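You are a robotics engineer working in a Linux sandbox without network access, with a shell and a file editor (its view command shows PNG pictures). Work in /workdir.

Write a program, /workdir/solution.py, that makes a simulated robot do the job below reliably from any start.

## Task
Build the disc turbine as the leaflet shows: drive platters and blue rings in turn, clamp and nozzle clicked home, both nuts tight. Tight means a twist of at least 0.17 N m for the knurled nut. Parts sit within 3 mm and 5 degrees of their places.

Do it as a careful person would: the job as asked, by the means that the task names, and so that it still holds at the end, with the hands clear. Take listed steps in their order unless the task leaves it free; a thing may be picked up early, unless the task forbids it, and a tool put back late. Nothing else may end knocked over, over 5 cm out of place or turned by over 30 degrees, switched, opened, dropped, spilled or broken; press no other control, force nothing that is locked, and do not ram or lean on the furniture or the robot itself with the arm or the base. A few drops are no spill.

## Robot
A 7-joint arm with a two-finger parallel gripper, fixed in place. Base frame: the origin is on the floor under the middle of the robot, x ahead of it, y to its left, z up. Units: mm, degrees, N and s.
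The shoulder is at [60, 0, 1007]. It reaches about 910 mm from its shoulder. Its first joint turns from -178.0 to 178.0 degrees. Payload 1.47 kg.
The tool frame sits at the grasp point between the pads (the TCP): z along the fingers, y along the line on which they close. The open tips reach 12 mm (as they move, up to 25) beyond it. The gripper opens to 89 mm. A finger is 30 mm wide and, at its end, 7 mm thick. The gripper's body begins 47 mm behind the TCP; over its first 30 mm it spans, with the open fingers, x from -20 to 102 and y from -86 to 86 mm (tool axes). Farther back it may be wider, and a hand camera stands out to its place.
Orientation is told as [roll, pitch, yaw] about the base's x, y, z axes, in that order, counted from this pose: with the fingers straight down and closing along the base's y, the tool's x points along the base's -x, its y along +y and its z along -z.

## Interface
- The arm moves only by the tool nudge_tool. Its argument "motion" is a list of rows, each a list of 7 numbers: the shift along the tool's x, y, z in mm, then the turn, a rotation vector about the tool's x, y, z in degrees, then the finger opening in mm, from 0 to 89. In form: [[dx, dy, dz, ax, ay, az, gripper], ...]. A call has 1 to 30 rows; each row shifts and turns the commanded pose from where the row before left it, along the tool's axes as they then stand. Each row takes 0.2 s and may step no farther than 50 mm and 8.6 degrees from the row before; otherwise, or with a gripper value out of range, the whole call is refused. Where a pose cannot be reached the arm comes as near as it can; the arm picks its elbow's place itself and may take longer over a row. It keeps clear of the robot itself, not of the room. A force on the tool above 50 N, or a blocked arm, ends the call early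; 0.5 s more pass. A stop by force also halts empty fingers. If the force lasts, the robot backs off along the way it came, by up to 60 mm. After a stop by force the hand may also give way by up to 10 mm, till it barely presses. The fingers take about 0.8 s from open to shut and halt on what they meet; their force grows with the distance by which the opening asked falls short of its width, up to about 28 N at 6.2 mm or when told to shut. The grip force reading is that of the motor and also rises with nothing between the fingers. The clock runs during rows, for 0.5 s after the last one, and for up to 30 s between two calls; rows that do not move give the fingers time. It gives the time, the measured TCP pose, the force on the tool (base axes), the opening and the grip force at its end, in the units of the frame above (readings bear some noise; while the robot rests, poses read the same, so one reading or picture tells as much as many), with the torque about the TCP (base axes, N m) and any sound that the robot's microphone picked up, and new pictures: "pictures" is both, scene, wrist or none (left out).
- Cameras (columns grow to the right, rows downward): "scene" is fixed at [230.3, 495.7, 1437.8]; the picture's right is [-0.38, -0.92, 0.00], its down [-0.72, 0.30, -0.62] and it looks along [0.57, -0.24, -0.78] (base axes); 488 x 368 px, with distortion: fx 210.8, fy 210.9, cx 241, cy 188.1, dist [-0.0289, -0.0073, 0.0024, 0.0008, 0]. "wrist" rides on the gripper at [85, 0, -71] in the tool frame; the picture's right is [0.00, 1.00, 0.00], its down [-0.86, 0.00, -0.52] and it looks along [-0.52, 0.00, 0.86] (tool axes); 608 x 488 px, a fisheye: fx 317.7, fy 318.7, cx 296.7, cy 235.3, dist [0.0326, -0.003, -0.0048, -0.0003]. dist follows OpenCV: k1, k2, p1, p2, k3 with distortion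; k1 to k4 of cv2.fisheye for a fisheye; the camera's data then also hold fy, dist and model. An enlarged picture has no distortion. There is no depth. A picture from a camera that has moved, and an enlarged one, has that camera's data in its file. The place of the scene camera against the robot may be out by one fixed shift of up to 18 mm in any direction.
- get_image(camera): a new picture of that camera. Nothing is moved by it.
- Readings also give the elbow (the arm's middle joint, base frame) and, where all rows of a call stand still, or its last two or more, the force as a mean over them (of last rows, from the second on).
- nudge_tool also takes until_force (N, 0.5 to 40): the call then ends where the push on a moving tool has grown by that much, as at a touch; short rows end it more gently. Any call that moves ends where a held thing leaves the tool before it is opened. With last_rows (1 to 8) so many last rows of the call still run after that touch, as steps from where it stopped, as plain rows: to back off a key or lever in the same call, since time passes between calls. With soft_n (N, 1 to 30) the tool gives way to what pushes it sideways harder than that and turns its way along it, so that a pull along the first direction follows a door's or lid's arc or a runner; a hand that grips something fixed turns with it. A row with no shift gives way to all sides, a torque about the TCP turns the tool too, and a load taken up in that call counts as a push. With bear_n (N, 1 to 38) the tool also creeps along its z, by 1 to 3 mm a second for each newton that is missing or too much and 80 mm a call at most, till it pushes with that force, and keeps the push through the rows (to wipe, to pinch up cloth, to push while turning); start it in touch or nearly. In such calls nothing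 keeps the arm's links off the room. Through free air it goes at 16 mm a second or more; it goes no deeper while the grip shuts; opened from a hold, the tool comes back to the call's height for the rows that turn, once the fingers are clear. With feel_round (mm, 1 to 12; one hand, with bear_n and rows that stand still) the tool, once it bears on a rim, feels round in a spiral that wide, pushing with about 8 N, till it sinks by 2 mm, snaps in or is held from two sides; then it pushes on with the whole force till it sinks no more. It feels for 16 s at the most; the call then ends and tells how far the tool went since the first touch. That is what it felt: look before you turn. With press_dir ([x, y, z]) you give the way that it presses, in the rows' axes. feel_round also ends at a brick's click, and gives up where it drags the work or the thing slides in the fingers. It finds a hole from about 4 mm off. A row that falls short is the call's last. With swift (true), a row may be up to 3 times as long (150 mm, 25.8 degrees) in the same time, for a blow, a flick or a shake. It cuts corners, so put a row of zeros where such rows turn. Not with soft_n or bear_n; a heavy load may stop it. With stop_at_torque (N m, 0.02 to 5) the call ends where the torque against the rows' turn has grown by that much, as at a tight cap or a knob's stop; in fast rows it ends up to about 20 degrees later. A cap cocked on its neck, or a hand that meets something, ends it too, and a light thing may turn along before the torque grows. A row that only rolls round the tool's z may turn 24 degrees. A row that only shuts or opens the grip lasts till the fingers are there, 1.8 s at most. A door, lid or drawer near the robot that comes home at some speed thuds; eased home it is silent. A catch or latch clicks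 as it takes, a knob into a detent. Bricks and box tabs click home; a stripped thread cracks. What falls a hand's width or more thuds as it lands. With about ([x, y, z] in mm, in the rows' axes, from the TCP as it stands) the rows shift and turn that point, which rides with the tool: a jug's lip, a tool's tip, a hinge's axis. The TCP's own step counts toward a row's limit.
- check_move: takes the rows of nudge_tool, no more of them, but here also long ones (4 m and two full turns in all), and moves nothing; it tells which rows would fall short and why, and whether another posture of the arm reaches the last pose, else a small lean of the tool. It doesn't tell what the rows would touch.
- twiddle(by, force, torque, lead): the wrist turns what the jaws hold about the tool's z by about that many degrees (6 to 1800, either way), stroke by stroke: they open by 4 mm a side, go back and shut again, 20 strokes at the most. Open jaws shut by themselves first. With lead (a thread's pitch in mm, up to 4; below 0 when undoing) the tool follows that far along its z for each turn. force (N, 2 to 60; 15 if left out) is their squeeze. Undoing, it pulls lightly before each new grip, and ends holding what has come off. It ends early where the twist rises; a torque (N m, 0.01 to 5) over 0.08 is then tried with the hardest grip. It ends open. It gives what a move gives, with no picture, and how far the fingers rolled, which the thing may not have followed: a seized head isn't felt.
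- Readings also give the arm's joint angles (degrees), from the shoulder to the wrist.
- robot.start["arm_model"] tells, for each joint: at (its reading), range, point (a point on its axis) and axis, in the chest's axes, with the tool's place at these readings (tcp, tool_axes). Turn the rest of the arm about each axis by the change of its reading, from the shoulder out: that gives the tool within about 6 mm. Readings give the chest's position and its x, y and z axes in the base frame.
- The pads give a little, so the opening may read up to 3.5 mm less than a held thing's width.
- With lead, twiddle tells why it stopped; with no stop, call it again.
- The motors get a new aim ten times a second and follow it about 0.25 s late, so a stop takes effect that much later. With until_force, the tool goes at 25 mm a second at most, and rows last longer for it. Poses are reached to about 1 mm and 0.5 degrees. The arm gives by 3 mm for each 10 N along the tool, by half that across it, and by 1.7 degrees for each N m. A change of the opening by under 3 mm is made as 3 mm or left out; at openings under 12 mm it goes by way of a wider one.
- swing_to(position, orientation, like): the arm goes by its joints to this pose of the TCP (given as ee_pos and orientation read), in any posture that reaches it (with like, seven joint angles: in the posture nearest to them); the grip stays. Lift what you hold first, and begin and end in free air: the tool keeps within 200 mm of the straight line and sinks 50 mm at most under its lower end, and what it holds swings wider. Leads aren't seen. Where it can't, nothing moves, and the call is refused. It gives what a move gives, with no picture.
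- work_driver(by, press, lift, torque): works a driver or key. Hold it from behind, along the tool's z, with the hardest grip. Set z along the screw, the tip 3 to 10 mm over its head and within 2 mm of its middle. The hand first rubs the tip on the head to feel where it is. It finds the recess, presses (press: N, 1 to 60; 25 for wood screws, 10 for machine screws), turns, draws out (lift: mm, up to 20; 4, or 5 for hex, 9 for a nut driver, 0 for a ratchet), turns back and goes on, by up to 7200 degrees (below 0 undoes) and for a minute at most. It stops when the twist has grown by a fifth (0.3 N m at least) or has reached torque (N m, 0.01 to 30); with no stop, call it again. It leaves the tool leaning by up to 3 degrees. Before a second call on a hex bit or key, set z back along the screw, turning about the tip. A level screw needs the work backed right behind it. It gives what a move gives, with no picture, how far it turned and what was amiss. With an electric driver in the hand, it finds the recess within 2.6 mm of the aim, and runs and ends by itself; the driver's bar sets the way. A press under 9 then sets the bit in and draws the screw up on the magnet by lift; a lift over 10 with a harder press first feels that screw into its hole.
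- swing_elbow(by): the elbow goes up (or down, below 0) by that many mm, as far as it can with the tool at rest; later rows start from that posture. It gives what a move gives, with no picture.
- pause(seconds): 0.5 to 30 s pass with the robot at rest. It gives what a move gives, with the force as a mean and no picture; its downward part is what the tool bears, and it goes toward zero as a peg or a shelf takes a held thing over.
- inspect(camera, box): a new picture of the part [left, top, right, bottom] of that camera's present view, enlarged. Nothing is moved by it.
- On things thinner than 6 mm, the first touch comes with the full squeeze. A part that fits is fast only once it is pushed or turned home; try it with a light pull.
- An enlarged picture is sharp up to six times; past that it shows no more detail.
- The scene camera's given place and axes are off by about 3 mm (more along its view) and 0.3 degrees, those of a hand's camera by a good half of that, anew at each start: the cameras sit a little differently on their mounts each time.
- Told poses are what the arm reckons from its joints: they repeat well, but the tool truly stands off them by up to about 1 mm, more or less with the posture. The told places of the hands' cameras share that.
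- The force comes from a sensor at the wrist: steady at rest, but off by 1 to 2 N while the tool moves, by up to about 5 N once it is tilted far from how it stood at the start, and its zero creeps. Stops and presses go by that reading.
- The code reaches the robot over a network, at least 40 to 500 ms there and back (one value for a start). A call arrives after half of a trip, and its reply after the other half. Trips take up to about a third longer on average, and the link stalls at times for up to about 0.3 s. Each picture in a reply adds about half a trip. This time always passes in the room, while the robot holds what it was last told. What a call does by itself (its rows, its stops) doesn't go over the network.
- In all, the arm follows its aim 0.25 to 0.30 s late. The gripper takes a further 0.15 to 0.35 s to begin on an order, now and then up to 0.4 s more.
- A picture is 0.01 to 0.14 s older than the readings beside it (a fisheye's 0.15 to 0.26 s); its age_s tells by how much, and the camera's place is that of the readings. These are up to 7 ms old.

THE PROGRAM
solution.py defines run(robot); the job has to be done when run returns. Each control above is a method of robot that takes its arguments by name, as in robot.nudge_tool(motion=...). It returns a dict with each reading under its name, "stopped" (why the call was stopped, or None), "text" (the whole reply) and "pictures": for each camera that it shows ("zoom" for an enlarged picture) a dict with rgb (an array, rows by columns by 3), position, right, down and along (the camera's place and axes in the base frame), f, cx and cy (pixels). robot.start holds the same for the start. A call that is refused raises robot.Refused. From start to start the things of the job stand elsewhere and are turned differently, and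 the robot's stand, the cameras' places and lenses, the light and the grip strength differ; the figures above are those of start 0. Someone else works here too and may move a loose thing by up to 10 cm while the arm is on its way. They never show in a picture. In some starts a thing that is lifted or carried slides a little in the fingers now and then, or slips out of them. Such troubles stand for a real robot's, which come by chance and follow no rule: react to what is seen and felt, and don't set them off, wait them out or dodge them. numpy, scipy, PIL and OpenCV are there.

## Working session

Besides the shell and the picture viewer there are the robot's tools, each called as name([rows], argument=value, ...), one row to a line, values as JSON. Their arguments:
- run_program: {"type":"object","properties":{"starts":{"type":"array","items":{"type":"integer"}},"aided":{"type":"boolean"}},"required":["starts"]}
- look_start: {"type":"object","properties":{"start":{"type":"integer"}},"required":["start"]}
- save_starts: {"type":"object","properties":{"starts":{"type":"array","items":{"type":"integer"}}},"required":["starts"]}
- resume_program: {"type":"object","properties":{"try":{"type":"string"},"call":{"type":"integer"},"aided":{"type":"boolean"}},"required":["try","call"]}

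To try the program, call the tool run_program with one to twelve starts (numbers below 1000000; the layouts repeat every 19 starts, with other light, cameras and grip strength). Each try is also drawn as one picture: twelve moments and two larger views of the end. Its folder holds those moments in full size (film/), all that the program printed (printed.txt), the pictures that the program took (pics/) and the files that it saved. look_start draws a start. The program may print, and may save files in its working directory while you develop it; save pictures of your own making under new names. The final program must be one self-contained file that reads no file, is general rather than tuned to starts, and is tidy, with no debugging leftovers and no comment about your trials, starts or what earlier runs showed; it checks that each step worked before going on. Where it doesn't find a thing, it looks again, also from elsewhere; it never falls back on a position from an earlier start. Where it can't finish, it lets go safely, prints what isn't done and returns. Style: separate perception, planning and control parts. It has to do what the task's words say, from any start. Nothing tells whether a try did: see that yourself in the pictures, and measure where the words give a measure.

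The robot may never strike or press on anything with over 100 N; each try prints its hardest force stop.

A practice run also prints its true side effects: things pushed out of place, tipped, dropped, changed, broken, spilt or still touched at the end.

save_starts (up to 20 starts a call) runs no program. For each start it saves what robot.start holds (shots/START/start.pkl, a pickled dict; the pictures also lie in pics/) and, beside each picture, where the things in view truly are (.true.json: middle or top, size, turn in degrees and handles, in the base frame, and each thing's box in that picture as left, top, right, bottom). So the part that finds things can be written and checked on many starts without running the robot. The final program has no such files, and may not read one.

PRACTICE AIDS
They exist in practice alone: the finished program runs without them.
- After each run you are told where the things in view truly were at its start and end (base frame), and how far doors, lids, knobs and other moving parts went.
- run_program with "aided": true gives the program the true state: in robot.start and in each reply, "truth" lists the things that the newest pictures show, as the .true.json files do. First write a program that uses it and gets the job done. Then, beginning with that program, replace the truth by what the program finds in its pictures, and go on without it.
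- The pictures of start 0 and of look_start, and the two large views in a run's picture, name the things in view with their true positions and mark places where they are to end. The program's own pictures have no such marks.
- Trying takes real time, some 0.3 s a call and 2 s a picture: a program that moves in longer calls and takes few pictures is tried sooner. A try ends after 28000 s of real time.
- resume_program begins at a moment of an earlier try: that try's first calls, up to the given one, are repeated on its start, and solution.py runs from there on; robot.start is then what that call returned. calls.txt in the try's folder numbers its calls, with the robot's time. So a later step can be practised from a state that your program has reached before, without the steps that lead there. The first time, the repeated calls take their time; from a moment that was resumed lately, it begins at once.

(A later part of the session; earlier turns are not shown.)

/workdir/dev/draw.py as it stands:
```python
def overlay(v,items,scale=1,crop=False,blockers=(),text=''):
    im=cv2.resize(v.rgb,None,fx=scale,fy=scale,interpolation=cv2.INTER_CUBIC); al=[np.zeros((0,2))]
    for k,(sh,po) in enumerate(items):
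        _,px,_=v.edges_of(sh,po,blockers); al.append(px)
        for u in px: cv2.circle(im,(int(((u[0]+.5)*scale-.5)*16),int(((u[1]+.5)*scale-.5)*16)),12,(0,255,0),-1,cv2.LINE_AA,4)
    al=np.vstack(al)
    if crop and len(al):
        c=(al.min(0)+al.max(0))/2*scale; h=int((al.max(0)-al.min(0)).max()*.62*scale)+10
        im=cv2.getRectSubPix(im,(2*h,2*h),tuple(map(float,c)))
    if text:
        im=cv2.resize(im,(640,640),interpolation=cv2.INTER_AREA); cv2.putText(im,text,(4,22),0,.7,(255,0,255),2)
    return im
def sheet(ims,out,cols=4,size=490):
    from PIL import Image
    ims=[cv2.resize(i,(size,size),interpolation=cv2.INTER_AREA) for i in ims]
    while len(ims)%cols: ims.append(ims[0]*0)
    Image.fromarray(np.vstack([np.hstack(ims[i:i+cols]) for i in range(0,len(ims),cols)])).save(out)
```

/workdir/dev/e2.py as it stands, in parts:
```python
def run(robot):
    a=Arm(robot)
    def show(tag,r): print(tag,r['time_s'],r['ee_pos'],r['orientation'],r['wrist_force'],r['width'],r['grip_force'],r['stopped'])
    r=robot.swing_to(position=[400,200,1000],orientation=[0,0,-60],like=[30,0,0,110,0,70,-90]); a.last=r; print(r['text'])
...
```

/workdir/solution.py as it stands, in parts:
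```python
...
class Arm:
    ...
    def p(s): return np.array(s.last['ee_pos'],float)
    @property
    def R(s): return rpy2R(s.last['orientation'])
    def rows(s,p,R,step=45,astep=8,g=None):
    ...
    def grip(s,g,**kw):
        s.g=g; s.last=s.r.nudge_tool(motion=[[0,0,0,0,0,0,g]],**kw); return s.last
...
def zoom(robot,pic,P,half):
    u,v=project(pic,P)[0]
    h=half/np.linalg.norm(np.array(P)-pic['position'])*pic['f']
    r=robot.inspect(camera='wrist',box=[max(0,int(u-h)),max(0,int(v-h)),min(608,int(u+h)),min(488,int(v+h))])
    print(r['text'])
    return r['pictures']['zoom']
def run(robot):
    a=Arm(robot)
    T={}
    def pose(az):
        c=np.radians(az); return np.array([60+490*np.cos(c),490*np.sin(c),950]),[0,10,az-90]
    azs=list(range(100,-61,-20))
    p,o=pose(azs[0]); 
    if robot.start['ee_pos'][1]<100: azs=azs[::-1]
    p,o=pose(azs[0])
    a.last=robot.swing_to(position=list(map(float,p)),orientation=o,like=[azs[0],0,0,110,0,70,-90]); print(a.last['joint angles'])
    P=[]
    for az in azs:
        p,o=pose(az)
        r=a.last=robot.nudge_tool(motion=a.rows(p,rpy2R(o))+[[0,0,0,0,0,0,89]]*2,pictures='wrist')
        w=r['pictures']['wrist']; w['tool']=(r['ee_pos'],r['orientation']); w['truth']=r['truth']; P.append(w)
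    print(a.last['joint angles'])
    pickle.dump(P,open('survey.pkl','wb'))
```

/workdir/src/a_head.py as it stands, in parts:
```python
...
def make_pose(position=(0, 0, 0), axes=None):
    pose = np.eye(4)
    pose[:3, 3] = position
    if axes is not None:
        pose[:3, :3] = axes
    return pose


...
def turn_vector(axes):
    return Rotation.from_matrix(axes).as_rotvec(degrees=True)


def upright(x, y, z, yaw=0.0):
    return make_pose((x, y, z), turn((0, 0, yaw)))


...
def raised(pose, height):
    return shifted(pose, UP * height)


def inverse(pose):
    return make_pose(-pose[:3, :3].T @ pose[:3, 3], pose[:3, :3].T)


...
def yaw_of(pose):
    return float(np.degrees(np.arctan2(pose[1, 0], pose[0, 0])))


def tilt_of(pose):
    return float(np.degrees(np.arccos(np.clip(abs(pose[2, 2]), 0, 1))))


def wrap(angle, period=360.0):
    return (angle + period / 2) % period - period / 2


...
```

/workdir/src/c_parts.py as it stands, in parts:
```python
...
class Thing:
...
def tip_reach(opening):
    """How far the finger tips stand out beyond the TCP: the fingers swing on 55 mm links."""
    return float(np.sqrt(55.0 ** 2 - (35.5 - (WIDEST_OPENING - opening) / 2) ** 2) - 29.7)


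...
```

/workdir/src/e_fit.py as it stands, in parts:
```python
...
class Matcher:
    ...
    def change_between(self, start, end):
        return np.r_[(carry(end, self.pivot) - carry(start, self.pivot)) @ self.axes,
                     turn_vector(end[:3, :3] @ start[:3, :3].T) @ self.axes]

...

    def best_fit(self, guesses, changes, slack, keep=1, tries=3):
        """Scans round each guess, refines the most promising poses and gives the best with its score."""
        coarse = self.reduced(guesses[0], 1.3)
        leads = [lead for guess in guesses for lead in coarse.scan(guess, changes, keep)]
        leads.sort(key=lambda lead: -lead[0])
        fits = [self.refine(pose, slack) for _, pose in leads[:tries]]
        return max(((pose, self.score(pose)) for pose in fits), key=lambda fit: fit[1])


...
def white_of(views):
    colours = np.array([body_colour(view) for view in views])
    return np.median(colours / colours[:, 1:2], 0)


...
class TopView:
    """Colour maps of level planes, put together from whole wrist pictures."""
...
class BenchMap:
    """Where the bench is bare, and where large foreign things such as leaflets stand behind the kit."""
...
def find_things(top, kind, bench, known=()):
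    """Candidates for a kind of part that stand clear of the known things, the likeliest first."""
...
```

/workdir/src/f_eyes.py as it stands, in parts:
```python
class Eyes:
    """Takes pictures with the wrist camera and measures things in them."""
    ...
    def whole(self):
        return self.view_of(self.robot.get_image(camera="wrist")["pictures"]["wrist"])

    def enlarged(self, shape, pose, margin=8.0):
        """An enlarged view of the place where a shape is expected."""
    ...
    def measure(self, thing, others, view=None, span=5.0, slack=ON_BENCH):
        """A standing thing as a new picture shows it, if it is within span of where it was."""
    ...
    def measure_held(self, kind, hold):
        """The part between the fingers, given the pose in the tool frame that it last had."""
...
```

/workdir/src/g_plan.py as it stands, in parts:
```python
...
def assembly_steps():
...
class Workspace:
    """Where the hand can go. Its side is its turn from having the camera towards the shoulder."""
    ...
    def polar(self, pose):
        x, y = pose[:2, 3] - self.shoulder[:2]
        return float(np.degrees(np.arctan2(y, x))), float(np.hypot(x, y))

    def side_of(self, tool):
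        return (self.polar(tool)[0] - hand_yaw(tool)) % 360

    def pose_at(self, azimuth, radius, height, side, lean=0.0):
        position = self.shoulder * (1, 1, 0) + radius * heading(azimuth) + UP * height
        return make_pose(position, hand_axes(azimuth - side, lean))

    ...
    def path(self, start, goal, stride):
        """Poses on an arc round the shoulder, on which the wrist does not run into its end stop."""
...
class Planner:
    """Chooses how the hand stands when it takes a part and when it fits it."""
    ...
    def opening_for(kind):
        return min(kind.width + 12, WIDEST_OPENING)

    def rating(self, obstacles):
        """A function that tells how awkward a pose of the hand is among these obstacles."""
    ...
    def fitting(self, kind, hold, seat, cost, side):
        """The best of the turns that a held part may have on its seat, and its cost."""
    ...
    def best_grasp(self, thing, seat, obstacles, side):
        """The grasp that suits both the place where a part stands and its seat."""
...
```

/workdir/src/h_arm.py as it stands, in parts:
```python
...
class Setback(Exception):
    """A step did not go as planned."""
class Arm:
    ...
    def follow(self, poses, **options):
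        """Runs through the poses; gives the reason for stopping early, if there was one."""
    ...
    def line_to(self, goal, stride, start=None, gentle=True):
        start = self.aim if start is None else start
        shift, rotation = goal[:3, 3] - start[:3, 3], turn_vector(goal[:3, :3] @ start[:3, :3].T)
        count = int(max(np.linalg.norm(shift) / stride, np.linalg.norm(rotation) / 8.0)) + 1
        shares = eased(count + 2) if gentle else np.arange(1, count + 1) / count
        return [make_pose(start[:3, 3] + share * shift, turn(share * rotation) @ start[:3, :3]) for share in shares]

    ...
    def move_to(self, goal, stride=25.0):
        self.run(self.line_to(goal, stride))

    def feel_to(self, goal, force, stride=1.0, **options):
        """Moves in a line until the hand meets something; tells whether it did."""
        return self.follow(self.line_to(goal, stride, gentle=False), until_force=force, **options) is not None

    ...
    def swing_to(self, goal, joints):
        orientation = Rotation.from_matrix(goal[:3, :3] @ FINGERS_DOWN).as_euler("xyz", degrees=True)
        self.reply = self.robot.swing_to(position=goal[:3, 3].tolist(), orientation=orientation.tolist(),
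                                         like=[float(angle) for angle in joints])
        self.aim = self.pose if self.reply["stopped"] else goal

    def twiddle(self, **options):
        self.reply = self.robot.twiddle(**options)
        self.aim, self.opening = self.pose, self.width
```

View /workdir/pics/m.png

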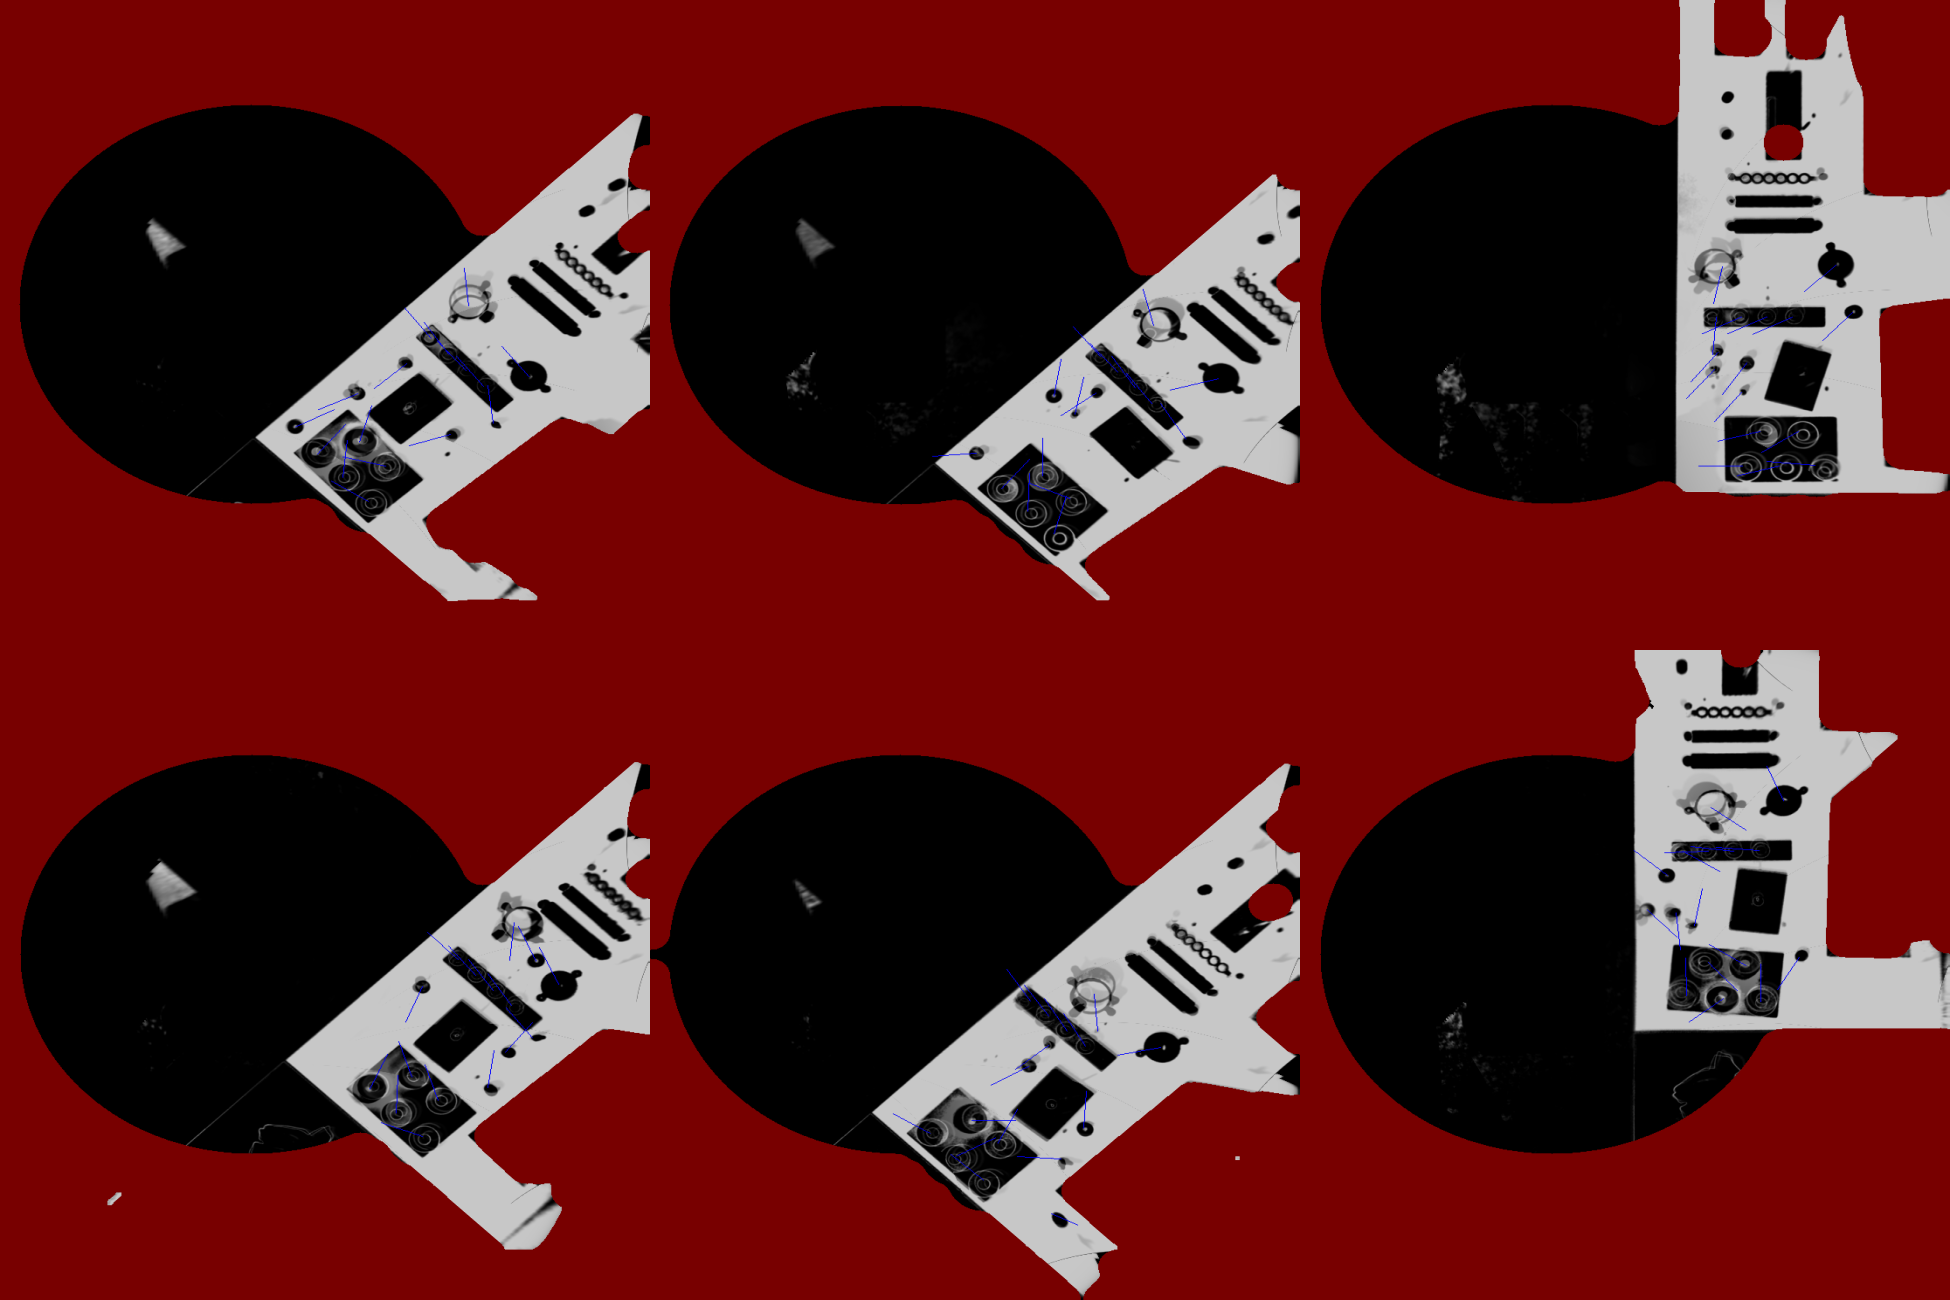

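```bash
cd /workdir && cat > src/i_task.py <<'E'
class Builder:
    """Does the steps of the leaflet, and checks each."""

    def __init__(self, robot):
        self.arm = Arm(robot)
        self.eyes = Eyes(robot, self.arm)
        self.space = Workspace(robot.start)
        self.bench = BENCH_HEIGHT
        self.planner = self.base = None
        self.loose, self.fitted = [], []

    # ---- what stands where ----

    def things(self):
        return [self.base, *self.loose, *(Thing(kind, self.base.pose @ seat) for kind, seat in self.fitted)]

    def travel(self, goal, stride=30.0):
        self.arm.run(self.space.path(self.arm.aim, goal, stride))

    def survey(self):
        azimuths = np.arange(-60, 101, 20)[::1 if self.space.polar(self.arm.pose)[0] < 20 else -1]
        lookouts = [self.space.pose_at(azimuth, 490, self.bench + 210, 90, 10) for azimuth in azimuths]
        self.arm.swing_to(raised(lookouts[0], 30), [azimuths[0], 0, 0, 110, 0, 70, -90])
        views = []
        for lookout in lookouts:
            self.travel(lookout, 45)
            views.append(self.eyes.whole())
        top, known = TopView(views, white_of(views)), []
        for kind in KINDS:
            known += find_things(top, kind, self.bench, known)[:kind.count]
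        self.base, *self.loose = known
        self.planner = Planner(self.space, BenchMap(top, self.bench, known, self.space.shoulder))
        azimuth = self.space.polar(self.base.pose)[0]
        home = self.space.pose_at(azimuth, 490, self.bench + 240, 90)
        self.travel(home, 45)
        self.arm.swing_to(home, [azimuth, 0, 0, 110, 0, 70, -90])

    def calibrate(self):
        views, sightings = [], []
        for side in (45, 130, 230, 315):
            self.travel(self.space.pose_at(*self.space.polar(self.base.pose), self.bench + 135, side))
            views.append(self.eyes.enlarged(BASE.shape, self.base.pose))
            sightings.append(self.eyes.measure(self.base, [], views[-1], 9.0, (5, 5, 5, 0.02, 0.02, 10)).pose)
        told = [view.camera for view in views]
        _, self.base.pose = calibrate_camera(views, sightings, self.bench)
        spot = min((self.base.pose @ upright(0, y, 0) for y in (-37, 37)), key=lambda pose: self.space.polar(pose)[1])
        touch = self.space.pose_at(*self.space.polar(spot), self.bench + PLATE_TOP + tip_reach(14), 315)
        self.arm.opening = 14.0
        self.travel(raised(touch, 90))
        self.arm.move_to(raised(touch, 8))
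        if not self.arm.feel_to(raised(touch, -8), 3.0):
            raise Setback("the base was not felt")
        self.bench = self.arm.pose[2, 3] - tip_reach(14) - PLATE_TOP
        self.arm.move_to(raised(touch, 90))
        for view, camera in zip(views, told):
            view.camera = camera
        self.eyes.mount_error, self.base.pose = calibrate_camera(views, sightings, self.bench)

    # ---- taking a part ----

    def over(self, tool):
        """The pose at travel height over a pose of the hand."""
        return make_pose((*tool[:2, 3], self.bench + TRAVEL_HEIGHT + 38), tool[:3, :3])

    def take(self, step):
        kind = step.kind
        thing = min((thing for thing in self.loose if thing.kind is kind), key=lambda thing: self.space.polar(thing.pose)[1])
        self.loose.remove(thing)
        others = self.things()
        seat = self.base.pose @ make_pose(step.seat)
        grasp = self.planner.best_grasp(thing, seat, others, self.space.side_of(self.arm.aim))
        hold = inverse(grasp.tool) @ thing.pose
        self.arm.opening = grasp.opening
        self.travel(self.over(grasp.tool), 40)
        for span, height in ((9.0, kind.shape.height - kind.tips + 10), (3.0, 0.0)):
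            seen = self.eyes.measure(thing, others, span=span)
            yaw = yaw_of(thing.pose) + (wrap(yaw_of(seen.pose) - yaw_of(thing.pose), kind.period) if kind.period else 0)
            thing = Thing(kind, upright(*seen.pose[:3, 3], yaw), seen.score)
            if thing.score < 0.2:
                raise Setback("not seen")
            tool = thing.pose @ inverse(hold)
            if height:
                self.arm.move_to(raised(tool, height))
        above = raised(tool, self.arm.aim[2, 3] - tool[2, 3] - 4)
        if self.arm.follow([above, *self.arm.line_to(tool, 4.0, above)], until_force=6.0):
            raise Setback("the fingers met something")
        hold = inverse(self.arm.pose) @ thing.pose
        self.arm.grip(0)
        if abs(self.arm.width - kind.width + 1.5) > 3:
            raise Setback("not gripped")
        hold[1, 3] = 0
        lifted = raised(self.arm.aim, 10)
        self.arm.run(self.arm.line_to(lifted, 3) + self.arm.line_to(self.over(tool), 20, lifted))
        return hold

    # ---- fitting it ----

    def fit(self, step, hold):
        kind = step.kind
        seat = self.base.pose @ make_pose(step.seat)
        yaw, _ = self.planner.fitting(kind, hold, seat, self.planner.rating(self.things()), self.space.side_of(self.arm.aim))
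        local = upright(*step.seat, yaw)
        self.travel(self.over(self.base.pose @ local @ inverse(hold)), 25)
        held = self.eyes.measure_held(kind, hold)
        hold = inverse(self.arm.pose) @ held.pose
        self.base = self.eyes.measure(self.base, [*self.things(), held], span=3.0)
        tool = self.base.pose @ local @ inverse(hold)
        entry = step.entry - step.seat[2]
        self.arm.move_to(raised(tool, entry + 8), 15)
        self.arm.move_to(raised(tool, entry + 3), 3)
        blocked = self.arm.feel_to(raised(tool, max(entry - 4, 0)), 4.0)
        if not blocked and entry > 8:
            blocked = self.arm.feel_to(raised(tool, 2), 6.0, 2.5)
        if not blocked:
            self.arm.feel_to(raised(tool, -3), 4.0)
        print("   short by", np.round(self.arm.pose[:3, 3] - tool[:3, 3], 2))
        if step.fastening == "click":
            self.arm.feel_to(raised(tool, -9), 27.0)
            print("   short by", np.round(self.arm.pose[:3, 3] - tool[:3, 3], 2))
            self.arm.move_to(self.arm.pose)
        if step.fastening == "thread":
            for _ in range(4):
                self.arm.twiddle(by=1800, lead=1.0, torque=0.25)
                if "twist" in self.arm.reply["text"]:
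                    break
        self.arm.grip(self.planner.opening_for(kind))
        self.arm.move_to(self.over(tool), 20)
        if kind is CASING:
            self.base.pose, local = self.base.pose @ upright(0, 0, 0, yaw), upright(*step.seat)
        self.eyes.measure(Thing(kind, self.base.pose @ local), self.things(), span=2.0, slack=(1, 1, 3, 1, 1, 3))
        self.fitted.append((kind, local))


def run(robot):
    builder = Builder(robot)
    builder.survey()
    builder.calibrate()
    for step in assembly_steps():
        print("==", step.name)
        builder.fit(step, builder.take(step))
E
cat > dev/wrap.py <<'E'


# ---------------- development wrapper ----------------
import pickle as _pk, time as _tm, re as _re, traceback as _tb
np.set_printoptions(precision=2, suppress=True, linewidth=200)
_LOG, _IMS = [], []
_STD = ('time_s','ee_pos','orientation','wrist_force','ft_torque','width','grip_force','joint angles','elbow','chest','joints allow')
class _Proxy:
    def __init__(s, r): s._r = r; s.start = r.start; s.Refused = r.Refused; _LOG.append(('start', {}, s._slim(r.start)))
    def _slim(s, r):
        r = dict(r); r['pictures'] = {k: {**p, 'rgb': cv2.imencode('.png', p['rgb'])[1]} for k, p in (r.get('pictures') or {}).items()}
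        return r
    def __getattr__(s, name):
        f = getattr(s._r, name)
        def call(**kw):
            r = f(**kw); _LOG.append((name, kw, s._slim(r)))
            a = {k: (len(v) if k == 'motion' else np.round(v, 2).tolist() if not isinstance(v, str) else v) for k, v in kw.items()}
            extra = ' | '.join(l for l in r['text'].splitlines() if l.strip() and not l.startswith(_STD))
            if name in ('inspect', 'get_image'): print(f'#{len(_LOG)-1} {name}')
            elif 'ee_pos' not in r: print(f'#{len(_LOG)-1} {name} {a} {extra}')
            else: print(f"#{len(_LOG)-1} {name} {a} t={r.get('time_s')} p={r['ee_pos']} o={r['orientation']} F={r['wrist_force']} T={r['ft_torque']} w={r['width']} g={r['grip_force']} J={np.rint(r['joint angles']).astype(int).tolist()} {extra}")
            return r
        return call
def _spy(name):
    f = getattr(Matcher, name)
    def g(self, guesses, *a, **k):
        pose, score = f(self, guesses, *a, **k)
        if len(self.views) == 1 and self.views[0].fisheye is None:
            nm = next((q.name for q in KINDS if q.shape is self.shape), '?')
            d = self.change_between(guesses[len(guesses)//2], pose)
            print(f'     fit {nm} score {score:.2f} at {pose[:3,3]} yaw {yaw_of(pose):.1f} tilt {tilt_of(pose):.1f} change {d}')
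            _IMS.append(cv2.resize(overlay(self.views[0], [(self.shape, pose)], 2, False, self.blockers, f'#{len(_LOG)-1} {nm} {score:.2f}'), (400, 400), interpolation=cv2.INTER_AREA))
        return pose, score
    setattr(Matcher, name, g)
_spy('best_fit')
_cal = calibrate_camera
def calibrate_camera(*a):
    e, b = _cal(*a); print('     mount', e[:3,3], turn_vector(e[:3,:3]), 'base', b[:3,3], round(yaw_of(b), 2)); return e, b
_run = run
def run(robot):
    t0 = _tm.time()
    try: _run(_Proxy(robot))
    except Exception: print(_tb.format_exc())
    finally:
        _pk.dump(_LOG, open('log.pkl', 'wb'))
        for i in range(0, len(_IMS), 20): sheet(_IMS[i:i+20], f'fits{i//20}.jpg', 5, 400)
        print('real', round(_tm.time()-t0), 'calls', len(_LOG))
E
cat > dev/mk.sh <<'E'
#!/bin/bash
# mk.sh dev [extra files] | final
cd /workdir
if [ "$1" = final ]; then cat src/[a-y]_*.py > solution.py; else shift; cat src/[a-y]_*.py dev/draw.py "$@" dev/wrap.py > solution.py; fi
python3 -c "import solution" && wc -l solution.py; rm -rf __pycache__
E
chmod +x dev/mk.sh; dev/mk.sh dev
```

```text
1260 solution.py
```

run_program(starts=[0], aided=true)

```text
start 0: the program ran to its end; ended at 898 s after 327 calls; force stops 0; side effects: none; picture: runs/008_start0/film.png
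truly, at the start (base frame, mm): turbine base middle [422.0, 277.0, 779.0], turned 137.0 degrees; rotor hub middle [302.0, 236.0, 759.0], turned 17.0 degrees; drive platter middle [211.0, 396.0, 762.0], turned -42.0 degrees; spacer ring middle [472.0, 88.0, 760.0], turned -43.0 degrees; drive platter middle [308.0, 366.0, 762.0], turned -42.0 degrees; spacer ring middle [511.0, 131.0, 760.0], turned -43.0 degrees; drive platter middle [269.0, 459.0, 762.0], turned -42.0 degrees; spacer ring middle [550.0, 173.0, 760.0], turned -43.0 degrees; drive platter middle [366.0, 429.0, 762.0], turned -42.0 degrees; spacer ring middle [590.0, 216.0, 760.0], turned -43.0 degrees; drive platter middle [327.0, 523.0, 762.0], turned -42.0 degrees; turbine casing middle [564.0, 10.0, 762.0], turned 130.0 degrees; turbine cover middle [693.0, 190.0, 751.0], turned -138.0 degrees; platter clamp middle [160.0, 325.0, 745.0], turned 163.0 degrees; air nozzle middle [613.0, 315.0, 756.0], turned 18.0 degrees; knurled nut middle [415.0, 157.0, 750.0], turned 125.0 degrees
truly, at the end (base frame, mm): turbine base middle [422.0, 277.0, 779.0], turned 137.0 degrees; drive platter middle [422.0, 277.0, 764.0], turned -74.0 degrees; drive platter middle [422.0, 276.0, 769.0], turned -44.0 degrees; drive platter middle [422.0, 276.0, 775.0], turned -45.0 degrees; drive platter middle [421.0, 276.0, 780.0], turned -64.0 degrees; drive platter middle [422.0, 276.0, 786.0], turned -65.0 degrees; turbine casing middle [428.0, 283.0, 777.0], turned 138.0 degrees; turbine cover middle [422.0, 277.0, 811.0], turned -42.0 degrees; air nozzle middle [456.0, 315.0, 807.0], turned 19.0 degrees; knurled nut middle [460.0, 242.0, 816.0], turned 123.0 degrees; knurled nut middle [383.0, 312.0, 816.0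], turned -64.0 degrees; platter holder middle [303.0, 428.0, 753.0], turned -42.0 degrees; ring holder middle [546.0, 169.0, 751.0], turned -43.0 degrees; leaflet middle [670.0, 505.0, 873.0], turned -41.0 degrees; red rag middle [80.0, 590.0, 761.0], its own corners [[-7.0, 615.0, 744.0], [34.0, 539.0, 741.0], [163.0, 600.0, 741.0], [10.0, 626.0, 741.0]], 23% lying open
  0.05 -0.   -0.   -0.13]
#318 nudge_tool {'motion': 6} t=738.0 p=[382.4, 312.1, 862.6] o=[-0.1, -0.1, -10.5] F=[0.0, 0.2, -0.2] T=[-0.03, 0.02, -0.01] w=23.1 g=27.7 J=[1, 6, 43, 130, -6, 46, -121] mean force: [-0.03, 0.21, -0.43]
#319 nudge_tool {'motion': 6} t=739.9 p=[382.6, 312.4, 857.5] o=[-0.1, -0.1, -10.5] F=[0.2, 0.3, -0.6] T=[-0.03, 0.05, -0.01] w=23.1 g=28.2 J=[2, 7, 43, 130, -7, 45, -120] mean force: [0.24, 0.22, -0.52]
#320 nudge_tool {'motion': 8, 'until_force': 4.0} t=742.1 p=[382.8, 312.2, 849.9] o=[-0.1, -0.1, -10.5] F=[0.0, 0.0, -0.3] T=[0.01, 0.02, -0.01] w=23.1 g=28.1 J=[2, 8, 43, 131, -8, 44, -120] 
#321 nudge_tool {'motion': 3, 'until_force': 6.0} t=743.4 p=[383.0, 311.9, 847.7] o=[-0.1, 0.0, -10.5] F=[0.3, 0.0, 0.4] T=[-0.03, 0.08, -0.02] w=23.1 g=27.4 J=[2, 8, 42, 131, -8, 43, -119] stopped in row 3: the force on the tool changed by as much as was asked; the commanded pose now lies on the row's line, as far along as the tool got
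   short by [-0.47 -0.13  6.3 ]
#322 twiddle {'by': 1800, 'lead': 1.0, 'torque': 0.25} t=807.2 p=[383.9, 311.8, 844.5] o=[0.7, 0.1, 68.6] F=[0.2, -0.1, 0.1] T=[0.02, 0.05, 0.0] w=35.2 g=0.1 J=[31, 7, 13, 131, -1, 43, 156] mean force: [0.07, -0.01, 0.0] | fingers rolled: 1180.0 | strokes: 7
#323 twiddle {'by': 1800, 'lead': 1.0, 'torque': 0.25} t=867.8 p=[383.4, 311.9, 842.5] o=[-0.2, -0.4, 68.1] F=[0.1, 0.1, 0.3] T=[-0.01, 0.03, -0.01] w=35.2 g=0.0 J=[33, 7, 11, 132, -2, 41, 158] mean force: [0.04, 0.08, 0.26] | fingers rolled: 900.0 | strokes: 6
#324 twiddle {'by': 1800, 'lead': 1.0, 'torque': 0.25} t=891.3 p=[383.6, 311.6, 842.4] o=[-0.2, -0.2, 129.9] F=[0.1, 0.0, 0.2] T=[0.01, 0.05, -0.01] w=36.0 g=0.0 J=[29, 7, 15, 132, -2, 42, 96] mean force: [0.18, -0.04, 0.26] | fingers rolled: 84.0 | strokes: 3 | stopped: the twist at the wrist rose to the torque asked for
#325 nudge_tool {'motion': 1} t=892.1 p=[383.6, 311.6, 842.4] o=[-0.2, -0.2, 129.9] F=[0.2, 0.1, 0.4] T=[0.0, 0.05, -0.01] w=36.0 g=0.1 J=[29, 7, 15, 132, -2, 42, 96] mean force: [0.07, 0.04, 0.27]
#326 nudge_tool {'motion': 22} t=898.2 p=[382.9, 312.0, 875.8] o=[-0.3, -0.4, -3.2] F=[-0.2, -0.1, 0.2] T=[0.02, 0.0, 0.0] w=36.0 g=0.0 J=[110, 108, -118, 122, 91, 122, 175] out of reach, approached as far as the arm can: row 19 (row 19: joint 7 at its end (1 is at the shoulder); short by 2.0 mm and 5.0 degrees)
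#327 inspect
     fit nut score 0.71 at [382.66 312.15 805.66] yaw 7.3 tilt 0.3 change [-1.22 -0.13  0.22 -0.27  0.14 -0.  ]
real 2201 calls 328
```

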